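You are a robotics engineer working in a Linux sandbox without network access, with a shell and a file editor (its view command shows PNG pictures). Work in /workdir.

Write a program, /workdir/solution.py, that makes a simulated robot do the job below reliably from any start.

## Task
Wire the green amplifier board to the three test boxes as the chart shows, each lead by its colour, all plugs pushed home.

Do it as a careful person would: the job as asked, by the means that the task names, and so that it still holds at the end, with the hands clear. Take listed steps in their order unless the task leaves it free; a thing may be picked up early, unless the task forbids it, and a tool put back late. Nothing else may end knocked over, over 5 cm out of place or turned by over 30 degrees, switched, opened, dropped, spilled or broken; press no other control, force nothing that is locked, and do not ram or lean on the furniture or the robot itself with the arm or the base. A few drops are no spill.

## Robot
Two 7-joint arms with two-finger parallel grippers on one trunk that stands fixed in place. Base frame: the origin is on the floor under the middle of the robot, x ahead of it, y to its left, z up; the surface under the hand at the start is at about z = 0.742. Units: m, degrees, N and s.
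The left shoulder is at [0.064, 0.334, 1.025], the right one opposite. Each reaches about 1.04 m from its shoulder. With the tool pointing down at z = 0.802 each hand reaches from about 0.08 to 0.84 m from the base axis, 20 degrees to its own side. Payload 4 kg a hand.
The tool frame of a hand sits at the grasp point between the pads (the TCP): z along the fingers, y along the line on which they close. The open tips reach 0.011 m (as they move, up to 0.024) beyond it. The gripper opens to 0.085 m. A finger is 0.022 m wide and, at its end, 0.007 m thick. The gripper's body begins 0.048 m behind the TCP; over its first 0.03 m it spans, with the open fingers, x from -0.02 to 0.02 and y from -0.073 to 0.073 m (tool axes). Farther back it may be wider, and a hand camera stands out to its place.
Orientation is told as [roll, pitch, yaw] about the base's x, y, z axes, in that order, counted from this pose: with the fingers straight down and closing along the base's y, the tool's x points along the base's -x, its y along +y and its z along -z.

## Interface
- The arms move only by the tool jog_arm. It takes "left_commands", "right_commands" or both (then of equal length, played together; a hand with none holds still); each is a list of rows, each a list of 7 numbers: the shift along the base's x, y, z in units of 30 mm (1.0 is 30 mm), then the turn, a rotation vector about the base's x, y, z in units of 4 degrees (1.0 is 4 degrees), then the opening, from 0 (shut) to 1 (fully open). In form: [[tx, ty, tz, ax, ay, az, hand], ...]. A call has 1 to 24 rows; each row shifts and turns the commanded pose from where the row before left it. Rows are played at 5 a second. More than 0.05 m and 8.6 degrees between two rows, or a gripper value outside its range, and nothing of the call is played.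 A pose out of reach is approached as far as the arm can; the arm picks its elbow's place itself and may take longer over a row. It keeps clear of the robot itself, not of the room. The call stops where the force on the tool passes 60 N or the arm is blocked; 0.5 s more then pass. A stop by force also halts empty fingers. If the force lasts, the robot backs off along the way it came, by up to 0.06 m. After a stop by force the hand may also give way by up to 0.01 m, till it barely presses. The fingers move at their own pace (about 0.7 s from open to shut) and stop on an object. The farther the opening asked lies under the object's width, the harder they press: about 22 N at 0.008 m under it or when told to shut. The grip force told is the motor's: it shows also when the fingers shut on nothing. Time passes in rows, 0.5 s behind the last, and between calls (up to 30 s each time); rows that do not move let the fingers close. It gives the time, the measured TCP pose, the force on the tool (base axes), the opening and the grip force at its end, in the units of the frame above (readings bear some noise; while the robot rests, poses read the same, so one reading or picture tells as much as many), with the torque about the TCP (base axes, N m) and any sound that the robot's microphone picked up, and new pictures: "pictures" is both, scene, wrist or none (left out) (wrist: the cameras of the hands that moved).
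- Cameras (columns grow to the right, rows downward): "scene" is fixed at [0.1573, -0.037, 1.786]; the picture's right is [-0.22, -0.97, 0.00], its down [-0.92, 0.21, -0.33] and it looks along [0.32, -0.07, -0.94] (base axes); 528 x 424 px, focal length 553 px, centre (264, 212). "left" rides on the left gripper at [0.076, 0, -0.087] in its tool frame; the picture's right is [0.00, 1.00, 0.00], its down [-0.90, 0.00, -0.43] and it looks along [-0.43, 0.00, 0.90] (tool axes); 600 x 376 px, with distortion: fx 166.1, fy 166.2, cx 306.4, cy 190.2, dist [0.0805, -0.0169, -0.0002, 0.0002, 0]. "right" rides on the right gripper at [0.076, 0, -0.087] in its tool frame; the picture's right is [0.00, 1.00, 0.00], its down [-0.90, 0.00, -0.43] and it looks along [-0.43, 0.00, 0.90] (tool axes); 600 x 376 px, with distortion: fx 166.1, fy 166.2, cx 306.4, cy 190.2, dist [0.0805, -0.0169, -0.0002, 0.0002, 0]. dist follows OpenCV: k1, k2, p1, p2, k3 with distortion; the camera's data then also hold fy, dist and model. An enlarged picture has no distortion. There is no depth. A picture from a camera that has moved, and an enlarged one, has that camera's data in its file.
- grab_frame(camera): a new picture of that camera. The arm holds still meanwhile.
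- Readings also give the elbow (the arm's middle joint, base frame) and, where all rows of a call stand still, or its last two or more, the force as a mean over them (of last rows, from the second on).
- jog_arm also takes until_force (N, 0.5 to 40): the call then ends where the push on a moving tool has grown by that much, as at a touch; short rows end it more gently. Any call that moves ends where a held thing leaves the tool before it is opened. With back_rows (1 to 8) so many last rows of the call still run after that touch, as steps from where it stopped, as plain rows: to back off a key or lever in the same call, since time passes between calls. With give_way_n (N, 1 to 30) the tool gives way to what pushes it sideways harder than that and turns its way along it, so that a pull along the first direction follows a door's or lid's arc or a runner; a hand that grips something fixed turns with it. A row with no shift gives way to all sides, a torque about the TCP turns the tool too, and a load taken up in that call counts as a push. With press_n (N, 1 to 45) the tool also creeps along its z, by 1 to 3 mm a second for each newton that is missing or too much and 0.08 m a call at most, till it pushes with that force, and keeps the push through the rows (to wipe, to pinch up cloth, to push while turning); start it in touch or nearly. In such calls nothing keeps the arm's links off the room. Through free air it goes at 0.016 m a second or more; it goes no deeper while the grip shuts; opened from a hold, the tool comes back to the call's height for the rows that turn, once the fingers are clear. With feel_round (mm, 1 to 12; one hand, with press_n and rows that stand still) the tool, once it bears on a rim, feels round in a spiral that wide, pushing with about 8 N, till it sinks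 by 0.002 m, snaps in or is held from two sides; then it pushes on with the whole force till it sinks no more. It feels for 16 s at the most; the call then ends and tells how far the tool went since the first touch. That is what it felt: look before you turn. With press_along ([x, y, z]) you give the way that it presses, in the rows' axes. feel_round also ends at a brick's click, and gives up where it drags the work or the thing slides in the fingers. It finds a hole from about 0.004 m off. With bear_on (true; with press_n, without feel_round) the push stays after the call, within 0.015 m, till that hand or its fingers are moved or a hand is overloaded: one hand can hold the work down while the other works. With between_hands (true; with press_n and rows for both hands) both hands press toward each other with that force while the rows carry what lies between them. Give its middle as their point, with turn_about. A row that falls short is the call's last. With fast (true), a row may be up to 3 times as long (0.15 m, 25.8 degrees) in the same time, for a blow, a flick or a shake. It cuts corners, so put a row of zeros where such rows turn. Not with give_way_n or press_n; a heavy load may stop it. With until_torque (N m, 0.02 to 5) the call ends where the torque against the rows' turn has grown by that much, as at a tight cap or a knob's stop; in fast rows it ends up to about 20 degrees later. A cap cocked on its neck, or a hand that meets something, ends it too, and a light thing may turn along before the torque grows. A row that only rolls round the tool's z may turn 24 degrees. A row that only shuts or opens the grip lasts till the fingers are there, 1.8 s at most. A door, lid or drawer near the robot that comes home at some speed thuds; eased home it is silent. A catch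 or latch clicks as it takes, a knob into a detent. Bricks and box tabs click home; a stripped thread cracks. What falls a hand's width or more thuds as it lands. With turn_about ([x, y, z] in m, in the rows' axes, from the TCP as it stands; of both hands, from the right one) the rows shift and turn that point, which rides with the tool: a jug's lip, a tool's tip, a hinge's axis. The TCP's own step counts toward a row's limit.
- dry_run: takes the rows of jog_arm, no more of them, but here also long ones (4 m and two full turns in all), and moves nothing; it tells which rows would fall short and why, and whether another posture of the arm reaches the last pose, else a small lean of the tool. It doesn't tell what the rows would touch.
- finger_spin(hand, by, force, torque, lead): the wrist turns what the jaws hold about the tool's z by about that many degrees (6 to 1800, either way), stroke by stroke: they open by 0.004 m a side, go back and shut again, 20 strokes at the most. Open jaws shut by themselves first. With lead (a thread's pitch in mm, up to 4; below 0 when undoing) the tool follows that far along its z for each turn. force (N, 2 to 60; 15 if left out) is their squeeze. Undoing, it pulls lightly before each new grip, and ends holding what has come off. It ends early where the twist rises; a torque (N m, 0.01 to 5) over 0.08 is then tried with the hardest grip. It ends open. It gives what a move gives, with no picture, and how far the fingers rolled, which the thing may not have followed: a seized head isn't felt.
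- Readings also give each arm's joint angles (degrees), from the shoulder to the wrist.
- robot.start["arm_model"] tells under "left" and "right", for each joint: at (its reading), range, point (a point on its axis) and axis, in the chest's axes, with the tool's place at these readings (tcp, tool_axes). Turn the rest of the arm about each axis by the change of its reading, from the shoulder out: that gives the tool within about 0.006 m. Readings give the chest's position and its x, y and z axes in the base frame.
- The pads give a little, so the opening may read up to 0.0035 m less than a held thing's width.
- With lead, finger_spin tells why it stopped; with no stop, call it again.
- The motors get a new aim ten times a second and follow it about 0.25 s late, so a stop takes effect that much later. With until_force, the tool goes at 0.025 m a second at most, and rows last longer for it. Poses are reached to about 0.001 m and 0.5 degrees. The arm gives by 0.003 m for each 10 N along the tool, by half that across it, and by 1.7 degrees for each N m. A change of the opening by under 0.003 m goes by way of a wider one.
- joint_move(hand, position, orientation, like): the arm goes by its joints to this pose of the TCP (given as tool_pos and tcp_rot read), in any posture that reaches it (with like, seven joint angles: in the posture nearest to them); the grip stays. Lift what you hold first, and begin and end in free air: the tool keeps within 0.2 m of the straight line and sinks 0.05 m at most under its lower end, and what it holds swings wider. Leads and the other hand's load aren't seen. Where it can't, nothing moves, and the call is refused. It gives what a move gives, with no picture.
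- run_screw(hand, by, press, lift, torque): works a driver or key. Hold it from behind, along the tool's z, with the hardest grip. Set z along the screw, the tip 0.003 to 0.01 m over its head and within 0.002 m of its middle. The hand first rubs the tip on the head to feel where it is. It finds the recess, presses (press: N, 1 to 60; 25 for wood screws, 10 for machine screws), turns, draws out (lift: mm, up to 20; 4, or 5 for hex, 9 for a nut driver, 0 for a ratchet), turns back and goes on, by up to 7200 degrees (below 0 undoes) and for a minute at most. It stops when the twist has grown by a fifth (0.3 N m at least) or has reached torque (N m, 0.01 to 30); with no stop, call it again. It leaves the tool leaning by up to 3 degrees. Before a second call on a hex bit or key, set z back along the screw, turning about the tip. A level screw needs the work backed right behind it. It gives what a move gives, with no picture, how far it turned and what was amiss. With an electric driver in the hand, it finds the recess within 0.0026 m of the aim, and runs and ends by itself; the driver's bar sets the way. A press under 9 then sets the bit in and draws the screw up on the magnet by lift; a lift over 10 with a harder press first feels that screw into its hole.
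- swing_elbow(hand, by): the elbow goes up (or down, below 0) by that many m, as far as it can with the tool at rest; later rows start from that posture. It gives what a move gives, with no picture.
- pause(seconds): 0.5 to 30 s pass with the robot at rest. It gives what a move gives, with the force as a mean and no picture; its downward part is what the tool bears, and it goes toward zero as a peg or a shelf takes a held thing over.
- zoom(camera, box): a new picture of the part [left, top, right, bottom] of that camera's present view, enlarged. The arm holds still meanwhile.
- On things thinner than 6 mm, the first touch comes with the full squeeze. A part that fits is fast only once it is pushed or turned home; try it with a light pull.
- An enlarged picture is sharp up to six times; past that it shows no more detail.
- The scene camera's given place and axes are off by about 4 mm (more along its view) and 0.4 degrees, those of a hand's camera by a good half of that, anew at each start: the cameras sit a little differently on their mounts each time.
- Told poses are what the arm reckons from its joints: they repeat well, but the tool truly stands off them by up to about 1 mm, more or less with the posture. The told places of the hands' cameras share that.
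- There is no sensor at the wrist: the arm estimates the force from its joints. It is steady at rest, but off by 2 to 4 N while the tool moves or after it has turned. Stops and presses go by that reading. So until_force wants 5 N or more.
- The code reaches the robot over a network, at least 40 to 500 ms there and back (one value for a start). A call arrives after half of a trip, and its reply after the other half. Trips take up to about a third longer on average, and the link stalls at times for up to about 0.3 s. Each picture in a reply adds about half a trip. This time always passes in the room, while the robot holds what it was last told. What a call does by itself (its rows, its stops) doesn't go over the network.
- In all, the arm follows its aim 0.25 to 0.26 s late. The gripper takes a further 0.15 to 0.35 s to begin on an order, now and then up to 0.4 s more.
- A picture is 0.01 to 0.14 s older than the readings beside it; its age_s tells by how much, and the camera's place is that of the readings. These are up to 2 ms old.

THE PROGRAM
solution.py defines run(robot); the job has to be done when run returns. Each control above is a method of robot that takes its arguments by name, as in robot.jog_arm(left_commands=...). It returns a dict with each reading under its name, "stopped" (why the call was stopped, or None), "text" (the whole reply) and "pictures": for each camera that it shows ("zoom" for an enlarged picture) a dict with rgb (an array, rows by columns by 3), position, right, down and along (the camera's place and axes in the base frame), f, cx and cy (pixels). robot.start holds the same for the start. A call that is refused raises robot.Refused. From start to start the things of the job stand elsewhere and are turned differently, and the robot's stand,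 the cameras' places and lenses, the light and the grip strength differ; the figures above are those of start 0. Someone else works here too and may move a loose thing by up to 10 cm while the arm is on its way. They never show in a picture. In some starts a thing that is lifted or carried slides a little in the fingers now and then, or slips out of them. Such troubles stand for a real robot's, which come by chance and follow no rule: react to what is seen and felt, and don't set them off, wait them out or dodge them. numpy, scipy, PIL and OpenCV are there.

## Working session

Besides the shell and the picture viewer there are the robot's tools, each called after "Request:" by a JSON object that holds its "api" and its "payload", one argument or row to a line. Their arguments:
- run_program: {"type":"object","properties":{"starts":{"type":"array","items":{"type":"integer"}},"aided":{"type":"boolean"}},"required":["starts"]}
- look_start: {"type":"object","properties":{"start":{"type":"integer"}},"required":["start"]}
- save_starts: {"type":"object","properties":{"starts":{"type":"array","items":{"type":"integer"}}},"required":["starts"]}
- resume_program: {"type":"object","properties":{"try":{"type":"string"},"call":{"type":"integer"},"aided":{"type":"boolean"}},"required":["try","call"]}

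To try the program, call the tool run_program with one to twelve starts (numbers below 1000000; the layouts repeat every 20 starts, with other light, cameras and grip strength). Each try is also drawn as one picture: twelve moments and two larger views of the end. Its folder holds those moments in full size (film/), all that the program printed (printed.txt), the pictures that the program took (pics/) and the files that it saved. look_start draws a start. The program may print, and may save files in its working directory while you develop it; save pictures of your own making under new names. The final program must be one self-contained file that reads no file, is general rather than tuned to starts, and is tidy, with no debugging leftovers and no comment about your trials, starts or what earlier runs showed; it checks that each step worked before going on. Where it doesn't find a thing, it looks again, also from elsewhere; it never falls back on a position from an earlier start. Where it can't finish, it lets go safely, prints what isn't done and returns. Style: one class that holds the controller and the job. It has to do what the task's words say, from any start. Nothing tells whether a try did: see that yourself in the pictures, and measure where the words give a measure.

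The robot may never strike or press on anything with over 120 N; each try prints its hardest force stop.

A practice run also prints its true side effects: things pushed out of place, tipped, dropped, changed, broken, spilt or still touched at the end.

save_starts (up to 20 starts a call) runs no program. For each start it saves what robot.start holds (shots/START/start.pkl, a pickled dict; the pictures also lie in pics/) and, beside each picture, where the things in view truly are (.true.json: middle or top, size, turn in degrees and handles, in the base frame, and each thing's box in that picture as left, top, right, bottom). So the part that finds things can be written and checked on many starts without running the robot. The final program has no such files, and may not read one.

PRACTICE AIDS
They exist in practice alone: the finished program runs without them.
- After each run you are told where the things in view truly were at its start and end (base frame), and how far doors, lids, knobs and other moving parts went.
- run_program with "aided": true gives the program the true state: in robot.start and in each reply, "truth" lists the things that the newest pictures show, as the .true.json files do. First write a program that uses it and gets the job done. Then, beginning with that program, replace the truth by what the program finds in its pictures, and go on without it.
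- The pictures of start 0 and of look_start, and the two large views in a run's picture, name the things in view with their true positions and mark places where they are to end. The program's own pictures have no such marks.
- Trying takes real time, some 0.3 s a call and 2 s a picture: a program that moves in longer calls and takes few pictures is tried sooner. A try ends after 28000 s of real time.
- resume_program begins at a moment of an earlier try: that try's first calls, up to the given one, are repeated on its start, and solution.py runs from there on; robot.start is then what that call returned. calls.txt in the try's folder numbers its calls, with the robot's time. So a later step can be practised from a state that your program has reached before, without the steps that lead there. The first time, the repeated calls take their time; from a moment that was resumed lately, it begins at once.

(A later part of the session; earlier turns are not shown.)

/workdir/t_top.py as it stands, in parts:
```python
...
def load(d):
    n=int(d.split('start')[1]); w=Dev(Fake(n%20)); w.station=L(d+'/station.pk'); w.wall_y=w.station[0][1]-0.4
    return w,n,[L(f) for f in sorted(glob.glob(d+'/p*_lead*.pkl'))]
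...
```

```bash
cd /workdir && cat src/70_take.py src/45_chart.py; cat dev.py; cat f.sh; ls runs | tail -30
```

```text
    # ------------------------------------------------------------------ getting both plugs upright in the hands

    def meeting_place(self):
        """Where a plug is to hang when a hand takes it: over the free table beside the board."""
        return np.array([0.52, self.station[0][1] + 0.19, TABLE_Z + 0.18])

    @staticmethod
    def tcp_for(plug, axes):
        """Where the tool stands to hold a plug with the front of its body clear of the fingertips."""
        return plug.middle + 0.009 * plug.way - 0.012 * axes[:, 2]

    @staticmethod
    def aligning(start, end):
        """The least turn from one direction into another."""
        axis = np.cross(start, end)
        sine = np.linalg.norm(axis) + 1e-9
        return Rotation.from_rotvec(axis / sine * np.arctan2(sine, start @ end)).as_matrix()

    def carrying(self, hand, position, roll=0, lean=60):
        """The attitude at a place in which the cable leaves the held plug away from the hand."""
        if self.holds[hand] != "across":
            return self.easy(hand, position, 15, roll)
        axes = self.easy(hand, position, lean, roll + 15 * (hand == "right"))
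        return axes if self.in_hand[hand][1][0] > 0 else axes * (-1, -1, 1)

    def hanging_pose(self, hand, roll=0):
        """The pose in which the holding hand lets the lead's other plug hang at the meeting place."""
        place = self.meeting_place()
        axes = self.carrying(hand, place, roll)
        middle, way = self.in_hand[hand]
        ahead = self.unit(axes @ way * (1, 1, 0))
        hang = 0.025 * ahead - 0.32 * UP if self.holds[hand] == "across" else 0.04 * ahead - 0.232 * UP
        return place - hang - axes @ middle, axes

    def lift_high(self, hand):
        """Raise a lead that was just picked up till it hangs clear of all that stands on the table."""
        (x, y, _), axes = self.pose(hand)
        position = np.array([np.clip(x, 0.46, 0.58), max(y, self.wall_y + 0.19), TABLE_Z + 0.49])
        leaning = self.attitude(self.azimuth(hand, position), 25)[:, 2]
        return (self.travel(hand, position, self.aligning(axes[:, 2], leaning) @ axes, step=0.025)
                or self.travel(hand, position, self.easy(hand, position, 25), step=0.025))

    def taking(self, hand, plug, roll=0, lean=LEAN):
        """The pose just short of an upright plug, and the one in which the fingers hold it."""
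        axes = self.easy(hand, plug.middle, lean, roll + 30 * (hand == "right"))
        axes = self.aligning(UP, self.unit(plug.way - 0.5 * (plug.way @ axes[:, 1]) * axes[:, 1])) @ axes
        goal = self.tcp_for(plug, axes)
        return (goal - 0.05 * np.cross(axes[:, 1], plug.way), axes), (goal, axes)

    def find_hanging(self, hand, colour):
        """Measure the hanging plug from two sides, with the fingers out of the way; None if it isn't seen."""
        place, sights = self.meeting_place(), []
        goal, axes = self.taking(hand, Plug(0.0, place, UP))[1]
        self.grip(hand, 0.005)
        for back, aside, up in ((0.07, 0.07, 0.07), (0.07, -0.05, 0.07), (0.07, 0.09, 0.04), (0.07, -0.07, 0.04),
                                (0.08, 0.05, 0.11), (0.08, -0.04, 0.11), (0.07, 0.07, 0.07)):
            position = goal - back * np.cross(axes[:, 1], UP) + aside * SIDE[hand] * axes[:, 1] + up * UP
            if self.holds[OTHER[hand]] and self.travel(hand, position, axes):
                picture = self.look(hand, place, (0.035, 0.035, 0.06))
                sights.append((picture, self.hanging_guesses(picture, colour, place, 0.05)))
                if len(sights) > 1:
                    plug = self.triangulate_plug(sights[-2:], colour, place, 0.06)
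                    self.note("hanging", plug, plug.middle - place)
                    if plug.score > 0.29:
                        return plug
        return None

    def keep_grip(self, hand, plug):
        """Remember how the plug sits in the hand; the fingers have pressed it into the plane between them."""
        position, axes = self.pose(hand)
        self.in_hand[hand] = (axes.T @ (plug.middle - position) * (1, 0, 1), self.unit(axes.T @ plug.way * (1, 0, 1)))

    def check_grip(self, hand, colour, picture, fresh=False):
        """Measure the held plug in a picture of that hand. Returns whether it sits fit for plugging in."""
        position, axes = self.pose(hand)
        middle, way = position + axes @ self.in_hand[hand][0], axes @ self.in_hand[hand][1]
        across = np.cross(axes[:, 1], way)

        def fitted(slid, leeway):
            return self.fit_plug([picture], colour, Plug(0, middle + slid * way, way),
                                 [0.003 * way, 0.003 * leeway * across, 0.001 * axes[:, 1]],
                                 [0.06 * leeway * across, 0.01 * axes[:, 1]], True)

        # One picture tells depth poorly, so a plug that was measured before counts as turned only on clear signs.
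        turned, unturned = max((fitted(slid, 1) for slid in (0, -0.006, 0.006)), key=lambda fit: fit.score), fitted(0, 0.08)
        plug = turned if fresh or turned.score > unturned.score + 0.06 else unturned
        middle, way = axes.T @ (plug.middle - position), axes.T @ plug.way
        lean = np.degrees(np.arctan2(-way[0], -way[2]))
        sticks_out = (np.array([0.011, 0, 0.024]) - middle) @ way + BODY / 2
        self.note("grip", hand, plug.score, middle, way, lean, sticks_out, "was", *self.in_hand[hand], turned.score, unturned.score)
        self.in_hand[hand] = (middle, way)
        fit = plug.score > 0.2 and abs(lean - LEAN) < (14 if fresh else 22) and 0.002 < sticks_out < 0.02
        self.holds[hand] = "upright" if fit else "askew"
        return fit

    def take_hanging(self, hand, colour, attempt):
        """Let the other hand's lead hang, and take its free plug. Returns whether that worked."""
        holder = OTHER[hand]
        rolls = (0, -25, 25, 0, 25, -25, 0)[attempt % 5:]
        if not any(self.travel(holder, *self.hanging_pose(holder, roll), step=0.025) for roll in rolls):
            return False
        plug = self.find_hanging(hand, colour)
        if plug is None or not self.holds[holder]:
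            return False

        def effort(choice):
            q, cost = self.joints(hand), 0.0
            for pose in (*self.taking(hand, plug, *choice), self.beside(hand, hand)):
                q = self.follow(hand, q, pose)
                if q is None:
                    return np.inf
                cost += 0.5 * self.discomfort(hand, q) + 4 * max(0, 0.3 - q[5])
            roll, off = abs(choice[0]), abs(choice[1] - LEAN)
            return cost + 0.003 * roll + 0.02 * off + 2 * (off > 12)

        choice = min(((roll, LEAN + more) for roll in range(-60, 61, 20) for more in (0, -5, 5, -10, 10, 18, 25)), key=effort)
        before, goal = self.taking(hand, plug, *choice)
        self.note("take", choice, effort(choice))
        self.opening[hand] = 0.6
        if effort(choice) == np.inf or not self.jog({hand: before}, 0.025):
            return False
        if self.jog({hand: goal}, 0.012) and 0.0095 < self.grip(hand, 0) < 0.0135:
            self.keep_grip(hand, plug)
            self.check_grip(hand, colour, self.look(hand, plug.middle, (0.008, 0.008, 0.033)), fresh=True)
            if self.draw_ahead(hand) and self.side_by_side(hand):
                return True
            if not self.holds[holder]:
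                return False
        self.grip(hand, 0.05)
        self.shift(hand, before[0] - goal[0])
        return False

    def held_middle(self, hand, pose):
        return pose[0] + pose[1] @ self.in_hand[hand][0]

    def draw_ahead(self, lower):
        """Swing the straight cable away from the lower hand, so that it can't fall over that hand when it goes slack."""
        upper, end = OTHER[lower], self.beside(lower, lower)
        high, axes = self.pose(upper)
        length = np.linalg.norm(self.held_middle(upper, (high, axes)) - self.held_middle(lower, self.pose(lower)))
        ahead = self.unit(self.unit((self.beside(upper, lower)[0] - end[0]) * (1, 1, 0))
                          + 0.6 * self.unit(end[1][:, 2] * (1, 1, 0)))
        axes = axes if self.holds[upper] == "across" else self.easy(upper, high, 25)
        for pose, tilt, share in zip(self.between(self.pose(lower), end, 2), np.radians((20, 40)), (0.97, 0.93)):
            middle = self.held_middle(lower, pose) + share * length * (np.sin(tilt) * ahead + np.cos(tilt) * UP)
            if not self.carry({lower: pose, upper: (middle - axes @ self.in_hand[upper][0], axes)}, 0.02, until_force=12):
                return False
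        return True

    def beside(self, hand, lower):
        """A hand's pose while both hold the lead: each is ahead of the other, so that the cable can't hook on them."""
        position = self.meeting_place() + ((-0.06, 0.05, 0) if hand == "left" else (0.08, -0.06, 0))
        if hand == lower:
            return position + 0.03 * UP, self.easy(hand, position, 25, 15 * (hand == "right"))
        return position + 0.1 * UP, self.carrying(hand, position)

    def side_by_side(self, lower):
        """Bring the hands together over the meeting place, the lead slack between them."""
        return self.carry({hand: self.beside(hand, lower) for hand in HANDS}, 0.022, until_force=12)

    def let_hang(self, hand):
        """Let go of this hand's plug so that it hangs from the other hand."""
        position, axes = self.hanging_pose(OTHER[hand])
        aside = position + ((-0.02, 0.16, -0.07) if hand == "left" else (0.14, -0.07, -0.07))
        if not self.carry({OTHER[hand]: (position, axes), hand: (aside, self.carrying(hand, aside))}, 0.022, until_force=15):
            self.side_by_side(hand)
        self.grip(hand, 0.05)
        return self.shift(hand, (0, 0.07 * SIDE[hand], 0.02))

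    def lay_down(self, hand):
        """Lower the hand's lead onto the free table, drawing it out on the way, and let go of it there."""
        x, y, _ = self.meeting_place()
        self.park(OTHER[hand])
        self.rise(hand, 0.38, step=0.025)
        for ahead, height in ((0.04, 0.38), (0.04, 0.2), (-0.07, 0.09)):
            position = np.array([x + ahead, y + 0.05, TABLE_Z + height])
            self.travel(hand, position, self.easy(hand, position, 20), step=0.025)
        self.shift(hand, (TABLE_Z + 0.055 - self.pose(hand)[0][2]) * UP, step=0.005, until_force=8)
        self.grip(hand, 0.05)
        self.shake_off(hand)

    def shake_off(self, hand):
        """Tip the empty hand over the free table, with either side down, so that a lead that hangs on it slides off."""
        position = self.meeting_place() + (0.06, 0.05, 0.07)
        self.park(OTHER[hand])
        self.rise(hand, 0.19)
        for roll, side in ((0, (1, 1, 1)), (15, (-1, -1, 1))):
            self.travel(hand, position, self.easy(hand, position, 65, roll - 30 * (hand == "left")) * side)
        self.park(hand)

    # ------------------------------------------------------------------ reading the chart

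    def wiring_in_view(self, picture):
        """The leads that a picture of the chart shows, as (colour, board index, box index), or None."""
        green = cv2.morphologyEx((self.likeness(picture, "green") > 0.5).astype(np.uint8), cv2.MORPH_OPEN, np.ones((9, 9)))
        contours = cv2.findContours(green, cv2.RETR_EXTERNAL, cv2.CHAIN_APPROX_NONE)[0]
        for contour in sorted(contours, key=cv2.contourArea, reverse=True)[:2]:
            edge = contour[:, 0].astype(np.float32)
            corners = np.float32([edge[np.argmax(edge @ way)] for way in ((1, -1), (-1, -1), (-1, 1), (1, 1))])
            warp = cv2.getPerspectiveTransform(np.float32([(-0.5, 0), (0.5, 0), (0.5, 1), (-0.5, 1)]), corners)
            image = cv2.medianBlur(picture["rgb"], 3).astype(np.float32) + 6

            def tones(places):
                pixels = cv2.perspectiveTransform(np.float32([places]), warp)
                return np.log(cv2.remap(image, pixels, None, cv2.INTER_LINEAR, None, cv2.BORDER_REPLICATE)[0])

            paper = np.median(tones([(u, v) for u in (-0.54, 0.54) for v in (0.2, 0.5, 0.8)]), axis=0)

            def unlikeness(places):
                errors = (tones(places) - paper)[:, None] - np.log(CHART_INKS)
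                return np.linalg.norm(errors - 0.4 * errors.mean(axis=2, keepdims=True), axis=2)

            board = np.array([((i - 2.5) * 0.153, 0.78) for i in range(6)])
            boxes = np.array([((i // 2 - 1) * 0.368 + (i % 2 - 0.5) * 0.153, 1.42) for i in range(6)])
            ends = list(zip(*(linear_sum_assignment(unlikeness(dots).T)[1] for dots in (board, boxes))))
            drawn = [np.any([unlikeness(np.linspace(board[start], boxes[end], 30) + (aside, 0)).argmin(axis=1) == ink
                             for aside in (-0.008, -0.004, 0, 0.004, 0.008)], axis=0).mean()
                     for ink, (start, end) in enumerate(ends)]
            self.note("chart", drawn)
            if min(drawn) > 0.6:
                return [(colour, int(start), int(end)) for colour, (start, end) in zip(COLOURS, ends)]
        return None

    def read_chart(self):
        """Look at the chart that stands behind the boxes; returns its leads, or None."""
        self.park("right")
        for beyond, left, height, widen in ((0.08, 0.02, 0.3, 1), (0.05, 0.06, 0.33, 1.3), (0.06, -0.03, 0.27, 1.3), (0, 0, 0.33, 1.7)):
            if self.travel("left", self.from_station(beyond, left, TABLE_Z + height), self.attitude(0, LEAN)):
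                picture = self.look("left", self.from_station(0.315, 0, TABLE_Z + 0.1), widen * np.array([0.045, 0.2, 0.085]))
                leads = self.wiring_in_view(picture)
                if leads:
                    return leads
        return None

import sys,pickle,time,os; sys.path.insert(0,'/workdir')
from main import *
np.set_printoptions(precision=4,suppress=True,linewidth=170)
import builtins
_log=None
def log(*a):
    global _log
    if _log is None: _log=open('log.txt','a') if '/runs/' in os.getcwd() or not os.getcwd().startswith('/workdir') else sys.stdout
    builtins.print(*a,file=_log,flush=True)
class Dev(Wiring):
    verbose=True
    def __init__(s,robot): super().__init__(robot); s.n=0; s.tag=''; s.ncall=0
    def call(s,control,**a):
        r=super().call(control,**a)
        if str(r.get('stopped')).startswith('refused'): log('REFUSED',control,r['stopped']); return r
        s.ncall+=1
        if control in('zoom','grab_frame'):
            for k,p in r['pictures'].items():
                p=s.remounted(p,s.mount.get(a['camera'],np.zeros(6))); p['state']={k:v for k,v in s.state.items() if k not in('pictures','arm_model','text')}; p['cam']=a['camera']
                s.n+=1; name=f'p{s.n:03d}_{s.tag}'; p['call']=s.ncall
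                pickle.dump(p,open(name+'.pkl','wb')); cv2.imwrite(name+'.png',p['rgb'][...,::-1])
                if s.verbose: log(f'  [{s.ncall}] pic',name,a['camera'])
        elif s.verbose or r['stopped']:
            hs=[h for h in HANDS if h+'_commands' in a or a.get('hand')==h]
            for h in hs: log(f'  [{s.ncall}] t{r["clock"]}',control,h[0],r[h+'_tool_pos'],r[h+'_tcp_rot'],'F',r[h+'_contact_force'],'gap',r[h+'_finger_gap'],'q',[round(x) for x in r[h+'_joint angles']],'STOP '+r['stopped'] if r['stopped'] else '')
        return r
    def truth(s,name): return [t for t in s.state.get('truth',[]) if t['name']==name]
    def scene(s,c=None,rad=0.15,tag='scene'):
        s.tag=tag
        if c is None: return s.call('grab_frame',camera='scene')
        sc=s.start['pictures']['scene']; u=s.project(sc,c); h=rad*sc['f']/np.linalg.norm(c-sc['position'])
        return s.call('zoom',camera='scene',box=[int(max(0,u[0]-h*1.25)),int(max(0,u[1]-h)),int(min(528,u[0]+h*1.25)),int(min(424,u[1]+h))])
class Fake:
    class Refused(Exception): pass
    def __init__(s,n): s.start=pickle.load(open(f'/workdir/shots/{n}/start.pkl','rb'))
def L(f): return pickle.load(open(f,'rb'))
def up(p,k=1):
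    return p
def draw(w,p,pl,im=None,c=(0,255,255),gripped=False):
    if im is None: im=np.ascontiguousarray(p['rgb'][...,::-1])
    side=w.unit(np.cross(pl.way,p['position']-pl.middle)); F=np.stack([pl.way,side,np.cross(side,pl.way)])
    for a,b in w.project(p,pl.middle+w.outline(gripped)@F): cv2.line(im,tuple((a*16).astype(int)),tuple((b*16).astype(int)),c,1,cv2.LINE_AA,4)
    return im
def fmt(x):
    if isinstance(x,Plug): return f'Plug({x.score:.2f},{np.round(x.middle,4)},{np.round(x.way,3)})'
    if isinstance(x,float): return f'{x:.4f}'
    if isinstance(x,(list,tuple)): return '['+' '.join(fmt(y) for y in x)+']'
    return str(x)
class Run(Dev):
    colour=''
    def note(s,*a): log('NOTE',f'[{s.ncall}]',*[fmt(x) for x in a])
    def call(s,control,**a):
        r=super().call(control,**a)
        if r.get('heard'): log('   HEARD',r['heard'])
        s.dump()
        return r
    def look(s,hand,c,reach):
        s.tag=s.colour[:3]+'_'+sys._getframe(1).f_code.co_name; p=super().look(hand,c,reach)
        T=[t for t in s.truth(s.colour+' plug')]
        if T: log('      truth',[(t['centre'],t.get('tilt'),t.get('yaw')) for t in T])
        return p
    def wire(s,colour,*a):
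        s.colour=colour; r=super().wire(colour,*a); print(colour,r,s.state['clock'],end='; '); return r
    def jog(s,goals,*a,**k):
        r=super().jog(goals,*a,**k)
        if not r and 'until_force' not in k and not s.state['stopped']: log('   SHORT',{h:goals[h][0]-s.pose(h)[0] for h in goals},[l for l in s.state['text'].split(chr(10)) if not l.startswith(('left_','right_','clock','chest'))])
        return r
    def dump(s):
        pickle.dump({k:v for k,v in s.__dict__.items() if k not in('robot','state','overview','start','chain')},open(f'state{s.ncall:04d}.pk','wb'))
        if s.ncall==1: pickle.dump(s.start,open('start.pk','wb'))
def traced(name):
    def f(s,*a,**k):
        if name in('pick','take_hanging','let_hang','plug_in','unplug','lay_down'): log('>>',name,fmt([x for x in a if not isinstance(x,dict)]),f'[{s.ncall}]')
        t0=time.process_time(); r=getattr(Dev,name)(s,*a,**k); log('<<',name,fmt(r),f'cpu {time.process_time()-t0:.1f}'); return r
    setattr(Run,name,f)
for n in('pick','take_hanging','let_hang','plug_in','unplug','lay_down','find_hanging','spot_lead'): traced(n)

def resume(robot,name,call,cls=None):  # call: number of the state file
    import glob
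    d='/workdir/runs/'+name; n=int(name.split('start')[1])
    f=Fake(n%20)
    if os.path.exists(d+'/start.pk'): f.start=L(d+'/start.pk')
    w=(cls or Run)(f); w.robot=robot
    st=L(max(x for x in glob.glob(d+'/state*.pk') if int(x[-7:-3])<=call))
    w.__dict__.update(st); w.ncall=call; w.state.update({k:v for k,v in robot.start.items()})
    return w
def P(run,t):
    import glob,json
    z=[l.split() for l in open(f'/workdir/runs/{run}/calls.txt')]; z=[l for l in z if l[3] in('zoom','grab_frame')]
    fs=sorted(glob.glob(f'/workdir/runs/{run}/pics/*zoom*.png'),key=lambda f:int(f.split('/')[-1].split('_')[0]))
    f=[f for f,q in zip(fs,z) if float(q[1])>=t][0]
    p={k:np.array(v) if isinstance(v,list) else v for k,v in json.load(open(f[:-3]+'json')).items()}; p['rgb']=cv2.imread(f)[...,::-1].copy(); return p
f () 
{ 
    awk -v a="$2" -v b="$3" 'match($0,/\[[0-9]+\]/){n=substr($0,RSTART+1,RLENGTH-2)+0} n>=a&&n<=b{print}' runs/$1/log.txt | sed 's/; the commanded pose.*//; s/ q \[[^]]*\]//; s/stopped in row//' | cut -c1-${4:-200}
}
011_start13
011_start2
011_start5
012_start1
012_start13
012_start2
012_start5
013_start13
014_start13
015_start13
016_start13
017_start0
017_start14
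017_start2
017_start9
018_start0
019_start0
020_start17
020_start2
020_start5
020_start7
021_start2
022_start25
022_start29
022_start34
022_start37
023_start25
023_start29
023_start34
023_start37
```

```bash
cd /workdir && ls runs/022_start25 | grep -v '^state\|^p[0-9]' ; ls runs/023_start25/film; cat runs/023_start25/printed.txt | head; grep -l -i "someone\|moved" runs/*/*.txt | head; cat start0/pics/000_scene.json | head -30; cat shots/5/pics/*scene*.true.json | python3 -c "
import json,sys
d=json.load(sys.stdin)
for t in (d if isinstance(d,list) else d.get('things',d)): print(str(t)[:260])"
```

```text
calls.txt
film
film.png
log.txt
pics
printed.txt
solution.py
start.pk
00_0s.png
01_53s.png
02_102s.png
03_184s.png
04_296s.png
05_414s.png
06_634s.png
07_847s.png
08_1049s.png
09_1295s.png
10_1514s.png
11_1779s.png
green False 806.6; white False 1779.1; Not done: the green lead, the white lead
runs/017_start0/log.txt
runs/022_start29/log.txt
runs/023_start25/log.txt
runs/023_start29/log.txt
{"position": [0.1573, -0.037, 1.786], "right": [-0.2235, -0.9747, 0.0], "down": [-0.9195, 0.2109, -0.3319], "along": [0.3235, -0.0742, -0.9433], "f": 552.9, "cx": 264.0, "cy": 212.0, "age_s": 0.076}{'name': 'red test lead', 'centre': [0.465, -0.31, 0.749], 'corners': [[0.413, -0.273, 0.748], [0.501, -0.358, 0.753], [0.515, -0.342, 0.745], [0.419, -0.256, 0.748]], 'top_z': 0.755, 'box': [371, 161, 404, 201]}
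{'name': 'red plug', 'centre': [0.402, -0.235, 0.747], 'size': [0.012, 0.012, 0.057], 'yaw': -142.0, 'tilt': 90, 'foot_top_z': [0.74, 0.755], 'box': [395, 200, 405, 221]}
{'name': 'red plug', 'centre': [0.39, -0.26, 0.747], 'size': [0.012, 0.012, 0.057], 'yaw': -121.0, 'tilt': 90, 'foot_top_z': [0.739, 0.756], 'box': [403, 197, 422, 216]}
{'name': 'black test lead', 'centre': [0.52, 0.203, 0.744], 'corners': [[0.45, 0.217, 0.747], [0.452, 0.181, 0.747], [0.573, 0.193, 0.743], [0.575, 0.219, 0.743]], 'top_z': 0.747, 'box': [144, 306, 228, 357]}
{'name': 'black plug', 'centre': [0.424, 0.216, 0.747], 'size': [0.012, 0.012, 0.057], 'yaw': 93.0, 'tilt': 90, 'foot_top_z': [0.741, 0.754], 'box': [210, 354, 247, 377]}
{'name': 'black plug', 'centre': [0.426, 0.18, 0.747], 'size': [0.012, 0.012, 0.057], 'yaw': 93.0, 'tilt': 90, 'foot_top_z': [0.741, 0.754], 'box': [227, 337, 262, 358]}
{'name': 'yellow test lead', 'centre': [0.492, -0.391, 0.747], 'corners': [[0.429, -0.356, 0.748], [0.532, -0.432, 0.746], [0.547, -0.412, 0.744], [0.429, -0.356, 0.748]], 'top_z': 0.751, 'box': [374, 145, 415, 175]}
{'name': 'yellow plug', 'centre': [0.408, -0.34, 0.748], 'size': [0.012, 0.012, 0.057], 'yaw': -128.0, 'tilt': 89, 'foot_top_z': [0.74, 0.755], 'box': [414, 175, 430, 193]}
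{'name': 'yellow plug', 'centre': [0.411, -0.364, 0.749], 'size': [0.012, 0.012, 0.057], 'yaw': -96.0, 'tilt': 95, 'foot_top_z': [0.74, 0.758], 'box': [414, 172, 440, 183]}
{'name': 'green test lead', 'centre': [0.496, 0.025, 0.744], 'corners': [[0.426, 0.034, 0.747], [0.544, -0.005, 0.743], [0.554, 0.017, 0.743], [0.44, 0.068, 0.747]], 'top_z': 0.747, 'box': [267, 272, 304, 296]}
{'name': 'green plug', 'centre': [0.416, 0.078, 0.748], 'size': [0.012, 0.012, 0.057], 'yaw': 68.0, 'tilt': 92, 'foot_top_z': [0.741, 0.756], 'box': [282, 295, 306, 320]}
{'name': 'green plug', 'centre': [0.402, 0.044, 0.748], 'size': [0.012, 0.012, 0.057], 'yaw': 68.0, 'tilt': 90, 'foot_top_z': [0.741, 0.754], 'box': [303, 286, 327, 311]}
{'name': 'blue test lead', 'centre': [0.706, 0.198, 0.744], 'corners': [[0.636, 0.198, 0.747], [0.645, 0.163, 0.747], [0.763, 0.199, 0.743], [0.757, 0.224, 0.743]], 'top_z': 0.747, 'box': [61, 257, 138, 290]}
{'name': 'blue plug', 'centre': [0.61, 0.192, 0.747], 'size': [0.012, 0.012, 0.057], 'yaw': 104.0, 'tilt': 90, 'foot_top_z': [0.741, 0.754], 'box': [125, 287, 159, 301]}
{'name': 'blue plug', 'centre': [0.619, 0.157, 0.747], 'size': [0.012, 0.012, 0.057], 'yaw': 104.0, 'tilt': 90, 'foot_top_z': [0.741, 0.754], 'box': [138, 272, 171, 285]}
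{'name': 'white test lead', 'centre': [0.687, -0.431, 0.744], 'corners': [[0.618, -0.416, 0.747], [0.729, -0.466, 0.743], [0.744, -0.443, 0.743], [0.634, -0.384, 0.747]], 'top_z': 0.747, 'box': [305, 114, 346, 140]}
```

```bash
cd /workdir && for r in 023_start25 023_start29 023_start34 023_start37; do echo == $r; cat runs/$r/printed.txt; grep "STEP" runs/$r/log.txt | awk '{printf "%s%s:%s:%s ", $2,$4,$5,($5=="let"?$7:$6)}' | sed 's/True/ok/g'; echo; done
```

```text
== 023_start25
green False 806.6; white False 1779.1; Not done: the green lead, the white lead
[46]green:pick:False [69]green:pick:ok [85]green:take:False [105]green:take:ok [111]green:let:ok [128]green:take:ok [161]green:board:False [173]green:board:False [182]green:let:ok [199]green:take:ok [236]green:board:False [284]green:board:False [329]green:board:False [371]green:board:False [398]green:board:False [438]white:pick:ok [454]white:take:ok [458]white:let:ok [479]white:take:ok [499]white:board:ok [581]white:box:False [648]white:box:False [715]white:box:False [782]white:box:False [849]white:box:False [916]white:box:False [984]white:box:False 
== 023_start29
blue True 399.2; white True 842.1; All six leads are plugged in.
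[47]blue:pick:ok [61]blue:take:ok [65]blue:let:ok [80]blue:take:ok [106]blue:board:ok [210]blue:box:ok [222]white:pick:ok [222]white:take:False [222]white:take:False [230]white:take:False [251]white:pick:ok [265]white:take:ok [269]white:let:ok [282]white:take:ok [299]white:board:ok [399]white:box:ok 
== 023_start34
green True 423.1; blue True 760.7; All six leads are plugged in.
[37]green:pick:ok [51]green:take:ok [55]green:let:ok [68]green:take:ok [86]green:board:ok [185]green:box:ok [196]blue:pick:ok [210]blue:take:ok [214]blue:let:ok [227]blue:take:ok [248]blue:board:ok [350]blue:box:ok 
== 023_start37
yellow True 404.8; blue True 847.1; All six leads are plugged in.
[44]yellow:pick:ok [58]yellow:take:ok [64]yellow:let:ok [80]yellow:take:ok [99]yellow:board:ok [197]yellow:box:ok [214]blue:pick:False [237]blue:pick:ok [251]blue:take:ok [255]blue:let:ok [268]blue:take:ok [286]blue:board:ok [408]blue:box:ok 
```

```bash
cd /workdir && . ./f.sh; f 023_start25 479 650 170 | grep -v "jog_arm\|truth\|swing_elbow" | head -70; echo; f 023_start29 215 232 250
```

```text
<< take_hanging True cpu 23.0
NOTE [479] STEP white take True {'left': 'upright', 'right': 'upright'}
>> plug_in [left white [board 5] 0] [479]
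NOTE [479] roll 0
  [486] pic p116_whi_aim left
NOTE [486] ring [-2.8454 -2.8539  0.    ] 0.9539
  [489] pic p117_whi_aim left
NOTE [489] ring [-0.6209 -0.0146  0.    ] 0.9443
NOTE [489] grip left 0.4354 [ 0.0042 -0.0007  0.0206] [-0.5719 -0.0022 -0.8203] 34.8859 0.0083 was [ 0.0042 -0.0004  0.0208] [-0.5709 -0.0127 -0.8209] 0.4372 0.4354
NOTE [491] depth 0.0054
   HEARD snap
NOTE [492] pressed 21 0.0177 True
  [495] pic p118_whi_stands_proud left
NOTE [495] stands 0.2561 [ 0.      0.     -0.0017]
<< plug_in True cpu 3.2
NOTE [499] STEP white board True {'left': None, 'right': 'upright'}
  [504] pic p119_Rwhi_cur right
  [505] pic p120_Swhi_cur scene
ROUTE white cur True 35 [(array([-0.008,  0.004,  0.036]), None)]
  [516] pic p121_Rwhi_slide right
  [517] pic p122_Swhi_slide scene
ROUTE white slide True 35 [(array([-0.012,  0.002,  0.036]), None)]
  [525] pic p123_Rwhi_slide0 right
  [526] pic p124_Swhi_slide0 scene
ROUTE white slide0 True 35 [(array([-0.007, -0.001,  0.037]), None)]
  [533] pic p125_Rwhi_tilt right
  [534] pic p126_Swhi_tilt scene
ROUTE white tilt False 35 [(array([-0.082,  0.102,  0.171]), None)]
   SHORT {'right': array([ 0.0231, -0.0484, -0.1961])} ["right joints allow a turn about the tool's z of: [220.0, -270.0]", 'the right upper arm leant on something, up to
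  [546] pic p127_Rwhi_cur0 right
  [547] pic p128_Swhi_cur0 scene
ROUTE white cur0 False 35 [(array([-0.005,  0.069,  0.072]), None)]
  [554] pic p129_Rwhi_tilt0 right
  [555] pic p130_Swhi_tilt0 scene
ROUTE white tilt0 False 35 [(array([-0.007,  0.077,  0.024]), None)]
  [561] pic p131_Rwhi_far right
  [562] pic p132_Swhi_far scene
ROUTE white far False 35 [(array([-0.006,  0.047,  0.05 ]), None)]
  [568] pic p133_Rwhi_near right
  [569] pic p134_Swhi_near scene
ROUTE white near False 35 [(array([-0.003,  0.025,  0.074]), None)]
  [575] pic p135_Rwhi_cur2 right
  [576] pic p136_Swhi_cur2 scene
ROUTE white cur2 False 35 [(array([0.001, 0.011, 0.091]), None)]
>> plug_in [right white [box 5] 0] [579]
NOTE [579] roll 35
<< plug_in False cpu 0.0
NOTE [581] STEP white box False {'left': None, 'right': 'upright'}
  [585] pic p137_Rwhi_cur right
  [586] pic p138_Swhi_cur scene
ROUTE white cur False 35 [(array([0.001, 0.021, 0.082]), None)]
  [592] pic p139_Rwhi_slide right
  [593] pic p140_Swhi_slide scene
ROUTE white slide False 35 [(array([0.001, 0.023, 0.081]), None)]
  [599] pic p141_Rwhi_slide0 right
  [600] pic p142_Swhi_slide0 scene
ROUTE white slide0 False 35 [(array([0.003, 0.015, 0.067]), None)]
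  [606] pic p143_Rwhi_tilt right
  [607] pic p144_Swhi_tilt scene
ROUTE white tilt False 35 [(array([-0.01 ,  0.044,  0.074]), None)]
  [613] pic p145_Rwhi_cur0 right
  [614] pic p146_Swhi_cur0 scene
ROUTE white cur0 False 35 [(array([-0.006,  0.063,  0.074]), None)]
  [621] pic p147_Rwhi_tilt0 right
  [622] pic p148_Swhi_tilt0 scene
ROUTE white tilt0 False 35 [(array([-0.006,  0.072,  0.024]), None)]
  [628] pic p149_Rwhi_far right
  [629] pic p150_Swhi_far scene
ROUTE white far False 35 [(array([-0.011,  0.051,  0.025]), None)]
  [635] pic p151_Rwhi_near right

  [215] t432.2 jog_arm r [0.5297, -0.3787, 0.8228] [0.1, 0.2, 7.6] F [2.8, -1.4, 1.0] gap 0.0189 
  [216] pic p055_whi_take_lying right
NOTE [216] lying Plug(0.54,[ 0.5252 -0.3795  0.748 ],[0.991 0.136 0.   ]) 0.0050
  [217] t434.7 jog_arm r [0.5302, -0.3785, 0.7885] [0.1, 0.1, 7.5] F [-1.6, 0.1, -1.2] gap 0.0189 
  [218] t436.4 jog_arm r [0.5298, -0.3794, 0.7685] [-0.2, -0.2, 7.5] F [0.6, -0.6, 0.4] gap 0.0189 
  [219] t437.7 jog_arm r [0.53, -0.3792, 0.7689] [-0.2, -0.2, 7.5] F [0.3, 0.1, -0.4] gap 0.0115 
  [220] t439.4 jog_arm r [0.5302, -0.3786, 0.8297] [-0.2, -0.2, 7.6] F [0.7, 0.5, -1.2] gap 0.0115 
  [221] t442.2 jog_arm r [0.5298, -0.3791, 1.0813] [-0.2, -0.2, 7.5] F [-2.4, 1.1, -0.7] gap 0.0115 
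  [222] t445.9 joint_move r [0.5304, -0.2787, 1.2319] [-0.7, -24.8, 7.7] F [-2.2, -0.7, -1.3] gap 0.0115 
<< pick True cpu 25.9
NOTE [222] STEP white pick True {'left': None, 'right': 'across'}
>> take_hanging [left white 0] [222]
REFUSED joint_move refused: it found no way there; nothing moved
REFUSED joint_move refused: it found no way there; nothing moved
REFUSED joint_move refused: it found no way there; nothing moved
REFUSED joint_move refused: it found no way there; nothing moved
REFUSED joint_move refused: it found no way there; nothing moved
REFUSED joint_move refused: it found no way there; nothing moved
REFUSED joint_move refused: it found no way there; nothing moved
REFUSED joint_move refused: it found no way there; nothing moved
REFUSED joint_move refused: it found no way there; nothing moved
REFUSED joint_move refused: it found no way there; nothing moved
REFUSED joint_move refused: it found no way there; nothing moved
REFUSED joint_move refused: it found no way there; nothing moved
REFUSED joint_move refused: it found no way there; nothing moved
REFUSED joint_move refused: it found no way there; nothing moved
REFUSED joint_move refused: it found no way there; nothing moved
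<< take_hanging False cpu 0.5
NOTE [222] STEP white take False {'left': None, 'right': 'across'}
>> take_hanging [left white 1] [222]
REFUSED joint_move refused: it found no way there; nothing moved
REFUSED joint_move refused: it found no way there; nothing moved
REFUSED joint_move refused: it found no way there; nothing moved
REFUSED joint_move refused: it found no way there; nothing moved
REFUSED joint_move refused: it found no way there; nothing moved
REFUSED joint_move refused: it found no way there; nothing moved
REFUSED joint_move refused: it found no way there; nothing moved
REFUSED joint_move refused: it found no way there; nothing moved
REFUSED joint_move refused: it found no way there; nothing moved
REFUSED joint_move refused: it found no way there; nothing moved
REFUSED joint_move refused: it found no way there; nothing moved
REFUSED joint_move refused: it found no way there; nothing moved
<< take_hanging False cpu 0.4
NOTE [222] STEP white take False {'left': None, 'right': 'across'}
>> lay_down [right] [222]
  [223] t456.4 joint_move r [0.5603, 0.1744, 0.9413] [-0.1, -20.1, 78.7] F [-0.9, 0.1, 0.5] gap 0.0115 
  [224] t458.4 jog_arm r [0.449, 0.1737, 0.8331] [-0.1, -20.1, 85.5] F [-1.5, 2.4, -1.1] gap 0.0115 
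  [225] t460.7 jog_arm r [0.4494, 0.1734, 0.797] [0.0, -20.0, 86.0] F [1.3, -2.4, 0.5] gap 0.0115 
  [226] t462.2 jog_arm r [0.4496, 0.1731, 0.7966] [0.0, -20.0, 85.9] F [1.4, -2.2, 0.3] gap 0.0496 
  [227] t463.8 jog_arm r [0.449, 0.173, 0.933] [0.0, -20.0, 85.9] F [1.1, -1.9, 0.6] gap 0.0496 
  [228] t468.9 joint_move r [0.58, 0.174, 0.9916] [-0.4, -65.0, 77.9] F [-1.0, -2.4, 1.9] gap 0.0496 
  [229] t478.3 joint_move r [0.5798, 0.1738, 0.9915] [-0.4, 65.1, -87.8] F [-0.8, -1.2, 0.8] gap 0.0496 
  [230] t491.9 joint_move r [0.4401, -0.3087, 1.1699] [-0.1, -14.9, 36.8] F [1.0, -1.8, 0.4] gap 0.0496 
<< lay_down None cpu 0.2
NOTE [230] STEP white take False {'left': None, 'right': None}
>> pick [white] [230]
  [231] t495.0 jog_arm l [0.4989, 0.1382, 1.0134] [0.0, -9.8, 9.1] F [-1.3, 0.8, 2.1] gap 0.0236 
  [232] pic p056_whi_look_over left
```

```bash
cd /workdir && cat shots/5/pics/*scene*.true.json | python3 -c "
import json,sys
d=json.load(sys.stdin)
for t in (d if isinstance(d,list) else d.get('things',d)):
    if 'plug' not in t['name'] and 'lead' not in t['name']: print(str(t)[:330])"; grep -i "someone\|moved" runs/022_start29/log.txt runs/017_start0/log.txt | cut -c1-300 | head -5
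```

```text
runs/022_start29/log.txt:REFUSED joint_move refused: it found no way there; nothing moved
runs/022_start29/log.txt:REFUSED joint_move refused: it found no way there; nothing moved
runs/022_start29/log.txt:REFUSED joint_move refused: it found no way there; nothing moved
runs/017_start0/log.txt:REFUSED joint_move it found no way there; nothing moved
runs/017_start0/log.txt:REFUSED joint_move it found no way there; nothing moved
```

```bash
cd /workdir && grep -n "REFUSED" runs/0{17,2}*/log.txt | awk -F: '{print $1}' | uniq -c; grep -B3 -A6 -m1 "REFUSED" runs/022_start29/log.txt | cut -c1-220; grep "\[222\] t" runs/023_start29/log.txt; grep -A3 "\[222\] t" runs/023_start29/calls.txt | head; sed -n 222,226p runs/023_start29/calls.txt | cut -c1-300; cat t_kin.py
```

```text
     12 runs/017_start0/log.txt
      3 runs/022_start29/log.txt
      9 runs/023_start25/log.txt
     27 runs/023_start29/log.txt
<< pick True cpu 21.7
NOTE [483] STEP white pick True {'left': None, 'right': 'across'}
>> take_hanging [left white 0] [483]
REFUSED joint_move refused: it found no way there; nothing moved
REFUSED joint_move refused: it found no way there; nothing moved
REFUSED joint_move refused: it found no way there; nothing moved
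  [484] t1056.3 jog_arm r [0.5233, 0.112, 1.2507] [-7.8, -57.9, 79.9] F [0.2, -1.8, -2.2] gap 0.0121 q [25, 15, -3, 78, -49, 49, -111] 
  [485] t1057.2 jog_arm r [0.524, 0.1288, 1.2514] [-0.7, -60.4, 69.0] F [0.1, 0.2, -1.5] gap 0.0121 q [28, 15, -3, 80, -50, 43, -117] 
  [486] t1058.6 jog_arm l [0.4594, 0.3803, 1.0999] [-0.1, -15.1, 39.3] F [-1.0, -1.9, 1.3] gap 0.0056 q [-1, 4, -1, 95, 10, 70, 138] 
  [487] t1061.4 jog_arm l [0.4342, 0.1833, 1.0118] [0.2, -34.7, 8.3] F [0.1, 0.6, 0.7] gap 0.0056 q [19, 2, -22, 123, 44, 40, 100] 
  [222] t445.9 joint_move r [0.5304, -0.2787, 1.2319] [-0.7, -24.8, 7.7] F [-2.2, -0.7, -1.3] gap 0.0115 q [72, 20, 98, 74, -31, 85, -153] 
222 445.9 s joint_move
223 456.4 s joint_move
224 458.4 s jog_arm
225 460.7 s jog_arm
226 462.2 s jog_arm
from dev import *
import json,glob
from t_lie import truth
FAIL=float(os.environ.get('FAIL',0))
class Kin:
    """kinematic stand-in for the robot"""
    class Refused(Exception): pass
    def __init__(s,n):
        s.start=pickle.load(open(f'/workdir/shots/{n}/start.pkl','rb')); s.m=Wiring(s); s.q={h:s.m.joints(h) for h in HANDS}; s.t=0; s.gaps={h:0.085 for h in HANDS}; s.worst={}; s.w=None; s.jm=0
    def reply(s):
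        r={'stopped':None,'clock':round(s.t,1),'text':''}
        for h in HANDS:
            p,R=s.m.forward(h,s.q[h])[:2]
            r.update({h+'_tool_pos':p.round(4).tolist(),h+'_tcp_rot':Rotation.from_matrix(R@FINGERS_DOWN).as_euler('xyz',degrees=True).round(1).tolist(),h+'_joint angles':np.degrees(s.q[h]).tolist(),h+'_finger_gap':s.gaps[h],h+'_contact_force':[0,0,0],h+'_elbow':s.m.forward(h,s.q[h])[2][3]})
        return r
    def check(s):
        import inspect
        where='/'.join([f.function for f in inspect.stack(0) if f.function not in('check','jog_arm','joint_move','call','jog','shift','swing','travel','<module>','work','wire','sim','carry','grip','next_step','steps')][:2])
        for h in HANDS:
            c=s.w.clearance(h,s.q[h],s.q[OTHER[h]]); sl=s.w.slack(h,s.q[h])
            for k,v in(('clear',c),('slack '+h,sl),('j6 '+h,abs(s.q[h][5]))):
                if v<s.worst.get((where,k),(9,))[0]: s.worst[where,k]=(v,s.w.colour,np.degrees(s.q[h]).round().astype(int).tolist())
    def jog_arm(s,**a):
        rows={h:a[h+'_commands'] for h in HANDS if h+'_commands' in a}; P={h:list(s.m.forward(h,s.q[h])[:2]) for h in rows}
        for i in range(len(list(rows.values())[0])):
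            for h in rows:
                r=np.array(rows[h][i],float); P[h][0]=P[h][0]+r[:3]*0.03; P[h][1]=Rotation.from_rotvec(r[3:6]*4,degrees=True).as_matrix()@P[h][1]
                q=s.m.inverse(h,s.q[h],*P[h])
                if q is None: s.worst['UNREACH',h]=(-1,s.w.colour,P[h][0])
                else: s.q[h]=q
                s.gaps[h]=max(0.012,r[6]*0.085) if r[6]>0 or s.w.holds[h] or s.w.random.random()>FAIL else 0
            s.t+=0.2
            if i%2==0: s.check()
        s.t+=0.9; return s.reply()
    def joint_move(s,hand,position,orientation,like):
        q0=s.q[hand]; q1=np.radians(like); s.t+=1.5+np.abs(q1-q0).max()*2.6; s.jm+=1
        for q in np.linspace(q0,q1,8): s.q[hand]=q; s.check()
        return s.reply()
    def swing_elbow(s,hand,by):
        q=s.q[hand]; P=s.m.forward(hand,q)[:2]
        for _ in range(150):
            n=np.linalg.svd(s.m.forward(hand,q)[3])[2][-1]; z=s.m.forward(hand,q)[2][3][2]
            c=[s.m.inverse(hand,q+sg*0.04*n,*P) for sg in(1,-1)]; c=[x for x in c if x is not None and s.m.slack(hand,x)>0.05]
            if not c: print('   elbow stuck',np.degrees(q).round(),P[0].round(3),s.w.holds); break
            b=max(c,key=lambda x:s.m.forward(hand,x)[2][3][2])
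            if s.m.forward(hand,b)[2][3][2]<=z+2e-5: break
            q=b
        s.q[hand]=q; s.jm+=100; s.t+=2; return s.reply()
    def pause(s,seconds): s.t+=seconds; return s.reply()
class W(Dev):
    verbose=False; colour=''
    def look(s,hand,c,reach): s.robot.t+=0.5; return dict(position=s.camera(hand)['position'],hand=hand)
    def locate_station(s):
        s.station=(np.r_[s.B,0.777],np.eye(3)); s.wall_y=s.B[1]-0.403; return s.travel('left',(0.52,-0.05,1.0),s.attitude(0,12))
    def rings_in_view(s,p): return {}
    def survey(s):
        super().survey()
        for i in range(6):
            s.sockets['board',i]=s.from_station(0,(2.5-i)*PITCH,0.777); s.sockets['box',i]=s.from_station(0.07,(1-i//2)*0.092+(0.5-i%2)*PITCH,0.797)
        return True
    def wiring_in_view(s,p): return [('red',1,0),('yellow',0,2),('black',4,1),('green',2,3),('blue',3,4),('white',5,5)]
    def note(s,*a):
        if a[0]=='STEP' and not a[3] and not FAIL: print('   FAIL',*a)
        if a[0]=='hold' and (a[1]>1 or os.environ.get('V')): print('   hold',s.colour,*a[1:])
        if a[0]=='roll' and a[1] not in(0,35): print('   roll',s.colour,a[1])
        if a[0]=='take' and a[2]>3: print('   take',*a[1:],s.way.round(2),s.holds)
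    def press_home(s,hand,c,socket): s.shift(hand,socket-0.017*UP-s.tip(hand)); s.snapped=True; return 0.003*(s.random.random()<float(os.environ.get('PROUD',0)))
    def force(s,h): return np.array([0,0,20.*(sys._getframe(1).f_code.co_name=='hold_down')])
    def level(s,p): return 0.0
    def lying_plugs(s,p,colour,c,reach,propped=False):
        s.colour=colour
        return [pl for pl in s.P[colour] if (np.abs(pl.middle-c)[:2]<np.array(reach)+0.02).all()]
    def likeness(s,*a): return None
    def sample(s,p,pts,im=None): return np.zeros(pts.shape[:2]),None
    def hanging_guesses(s,*a): return []
    def triangulate_plug(s,*a): return Plug(0.5 if s.random.random()>FAIL*3 else 0,s.hang,s.way)
    def find_hanging(s,hand,colour):
        s.hang=s.meeting_place()+s.random.uniform(-1,1,3)*0.025; a=s.random.uniform(0,6.3); s.way=s.unit(np.r_[0.5*np.cos(a),0.5*np.sin(a),1]+(0.3*s.unit(s.pose(OTHER[hand])[1][:,2]*[1,1,0]) if s.holds[OTHER[hand]]=='upright' else 0)); r=super().find_hanging(hand,colour)
        if r is None: print('no hang',hand,colour)
        return r
    def fit_plug(s,p,colour,g,*a): return g._replace(score=0.6)
    def find_ring(s,p,c,r): return c,0.9
    def travel(s,*a,**k):
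        r=super().travel(*a,**k)
        if not r: print('travel failed',s.colour,a[0],a[1],sys._getframe(1).f_code.co_name)
        return r
BOARD={0:(.45,-.17),1:(.6,-.12),2:(.45,-.07),3:(.6,-.17),5:(.55,-.07),7:(.55,-.17),8:(.45,-.17),9:(.55,-.07),12:(.55,-.17),13:(.55,-.07),14:(.65,-.07),17:(.6,-.07),18:(.65,-.07),19:(.55,-.07)}
def sim(n):
    k=Kin(n); w=W(k); k.w=w; w.random=np.random.default_rng(n+int(os.environ.get('SEED',0))); w.B=np.array(BOARD[n])
    if os.path.exists(f'runs/010_start{n}/station.pk'): w.B=L(f'runs/010_start{n}/station.pk')[0][:2]
    w.P={c:[] for c in COLOURS}
    for t in truth(n):
        y=(t['yaw']-90)%360; y=-40 if 60<y<300 else y; y=np.radians(y)
        w.P[t['name'].split()[0]].append(Plug(0.5,np.array(t['centre']),np.array([np.cos(y),np.sin(y),0])))
    y=np.radians(np.random.default_rng(n).uniform(-35,35) if n!=2 else -2)
    w.P['white']=[Plug(0.5,np.r_[w.B+([-0.03,-0.32] if n!=2 else [0.02,-0.351]),0.747],np.array([np.cos(y),np.sin(y),0]))]
    t0=time.time(); w.work()
    print('==',n,w.B,'t',round(k.t),'joint moves',k.jm,'last',w.colour,w.holds,f'cpu {time.time()-t0:.0f}')
    for (where,kind),v in k.worst.items():
        if where and v[0]<(0.004 if kind=='clear' else 0.1 if 'slack' in kind else 0.1): print('   ',where,kind,round(v[0],3),*v[1:])
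if __name__=='__main__':
    for n in sys.argv[1:]: sim(int(n))
```

```bash
cd /workdir && ls shots/5/pics; python3 -c "
import json
d=json.load(open('shots/5/pics/000_scene.true.json'))
for t in d:
    if 'plug' not in t['name'] and 'lead' not in t['name']: print(str(t)[:330])"
```

```text
000_left.json
000_left.png
000_left.true.json
000_right.json
000_right.png
000_right.true.json
000_scene.json
000_scene.png
000_scene.true.jsonTraceback (most recent call last):
  File "<string>", line 5, in <module>
    if 'plug' not in t['name'] and 'lead' not in t['name']: print(str(t)[:330])
                     ~^^^^^^^^
TypeError: string indices must be integers, not 'str'
```

```bash
cd /workdir && for r in runs/0{17,20,22}*; do echo == $r $(cat $r/printed.txt | cut -c1-200); grep "STEP" $r/log.txt | grep -v "True" | awk '{printf "%s%s:%s ", $2,$4,$5}'; grep ">> unplug" $r/log.txt | tr '\n' ' '; echo; done; grep -l "hold_down" old/*/* old/*.py 2>/dev/null
```

```text
== runs/017_start0 red True 241.5; black True 412.5; yellow True 565.6; green True 736.0; blue True 890.8; white False 1368.4; Not done: the white lead
[419]white:pick [431]white:take [444]white:take [446]white:take [519]white:take [552]white:take [558]white:take [593]white:take 
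== runs/017_start14 red False 476.9; black True 666.7; yellow True 1009.5; green True 1230.9; blue True 1408.6; white False 1792.1; Not done: the red lead, the white lead
[53]red:let [56]red:let [69]red:take [82]red:take [87]red:take [122]red:take [135]red:take [140]red:take [175]red:take [295]yellow:let [296]yellow:let [299]yellow:let [312]yellow:take [325]yellow:take [330]yellow:take [593]white:take [606]white:take [608]white:take [658]white:take [659]white:take [660]white:take [710]white:take 
== runs/017_start2 red False 1032.4; black True 1218.4; yellow True 1379.0; green True 1549.2; blue True 1707.8; white False 1893.7; Not done: the red lead, the white lead
[65]red:let [68]red:let [81]red:take [94]red:take [99]red:take [150]red:take [151]red:take [152]red:take [192]red:pick [232]red:pick [272]red:pick [312]red:pick [352]red:pick [392]red:pick [432]red:pick [739]white:pick [743]white:pick [747]white:pick [751]white:pick [755]white:pick [759]white:pick [763]white:pick 
== runs/017_start9 red False 594.2; black True 789.8;
[62]red:let [63]red:let [66]red:let [79]red:take [92]red:take [97]red:take [132]red:take [145]red:take [150]red:take [231]red:box [251]red:take [371]yellow:let [372]yellow:let [373]yellow:let >> unplug [left red [board 1]] [232] 
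== runs/020_start17 red False 1097.5; yellow True 1539.3; green True 1905.8; blue False 2264.0; white False 2684.1; black False 3090.3; Not done: the red lead, the blue lead, the white lead, the black lead
[37]red:take [47]red:take [53]red:take [70]red:pick [86]red:pick [102]red:pick [118]red:pick [134]red:pick [150]red:pick [166]red:pick [222]yellow:board [242]yellow:board [257]yellow:take [262]yellow:take [268]yellow:take [345]green:pick [354]green:pick [363]green:pick [372]green:pick [381]green:pick [450]blue:pick [461]blue:pick [472]blue:pick [483]blue:pick [494]blue:pick [505]blue:pick [528]blue:pick [555]white:take [566]white:take [572]white:take [596]white:take [606]white:take [612]white:take [638]white:take [670]black:take [680]black:take [686]black:take [710]black:take [720]black:take [726]black:take [750]black:take 
== runs/020_start2 red True 484.8; yellow True 756.1; green True 956.2; blue True 1120.5; white True 1307.8; black True 1500.9; All six leads are plugged in.
[40]red:take [54]red:take [60]red:take [190]yellow:box >> unplug [left yellow [board 0]] [191] 
== runs/020_start5 red True 253.9; yellow True 403.0; green True 577.0; blue True 753.8; white True 954.2; black True 1246.4; All six leads are plugged in.
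[408]black:board [435]black:board 
== runs/020_start7 red True 268.6; yellow True 450.7; green True 662.2; blue True 843.0; white True 1055.5; black True 1303.1; All six leads are plugged in.
[394]black:box 
== runs/022_start25 red True 625.4; yellow True 811.0; green True 1045.5; blue True 1237.3; white False 1635.8; capped
[141]red:box [177]red:box [213]red:box [249]red:box [271]red:box [311]red:box [455]green:take [709]white:box [715]white:box [739]white:take >> unplug [left red [board 1]] [272] >> unplug [left white [board 5]] [716] 
== runs/022_start29 red True 230.8; yellow True 497.3; green True 739.0; blue True 995.8; white True 1194.4; black True 1388.5; All six leads are plugged in.
[129]yellow:pick [202]yellow:board [387]blue:take 
== runs/022_start34 red True 270.3; yellow True 465.9; green True 663.9; blue True 850.6; white True 1062.3; black True 1302.3; All six leads are plugged in.
[93]red:box 
== runs/022_start37 red True 504.4; yellow True 684.9; green True 901.0; blue False 1371.1; white True 1606.9; capped
[80]red:take [84]red:take [115]red:take [387]blue:pick [412]blue:pick [437]blue:pick [464]blue:pick [501]blue:pick [539]blue:pick [567]blue:pick [743]black:board 
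old/80_plug_holddown.py
```

```bash
cd /workdir && python3 -c "
import json
d=json.load(open('shots/5/pics/000_scene.true.json'))
print(d.keys())
for t in d['things']:
    if 'plug' not in t['name'] and 'lead' not in t['name']: print(str(t)[:330])"; ls runs/022_start34/*.png | head -20; ls runs/022_start34/film
```

```text
dict_keys(['time_s', 'things'])
runs/022_start34/film.png
runs/022_start34/p001__locate_station.png
runs/022_start34/p002__survey.png
runs/022_start34/p003__survey.png
runs/022_start34/p004__survey.png
runs/022_start34/p005__survey.png
runs/022_start34/p006__survey.png
runs/022_start34/p007__read_chart.png
runs/022_start34/p008_red_look_over.png
runs/022_start34/p009_red_look_over.png
runs/022_start34/p010_red_look_over.png
runs/022_start34/p011_red_look_over.png
runs/022_start34/p012_red_look_over.png
runs/022_start34/p013_red_look_over.png
runs/022_start34/p014_red_pick.png
runs/022_start34/p015_red_take_lying.png
runs/022_start34/p016_red_find_hanging.png
runs/022_start34/p017_red_find_hanging.png
runs/022_start34/p018_red_take_hanging.png
runs/022_start34/p019_red_find_hanging.png
00_0s.png
01_49s.png
02_101s.png
03_148s.png
04_215s.png
05_315s.png
06_395s.png
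07_551s.png
08_770s.png
09_973s.png
10_1145s.png
11_1302s.png
```

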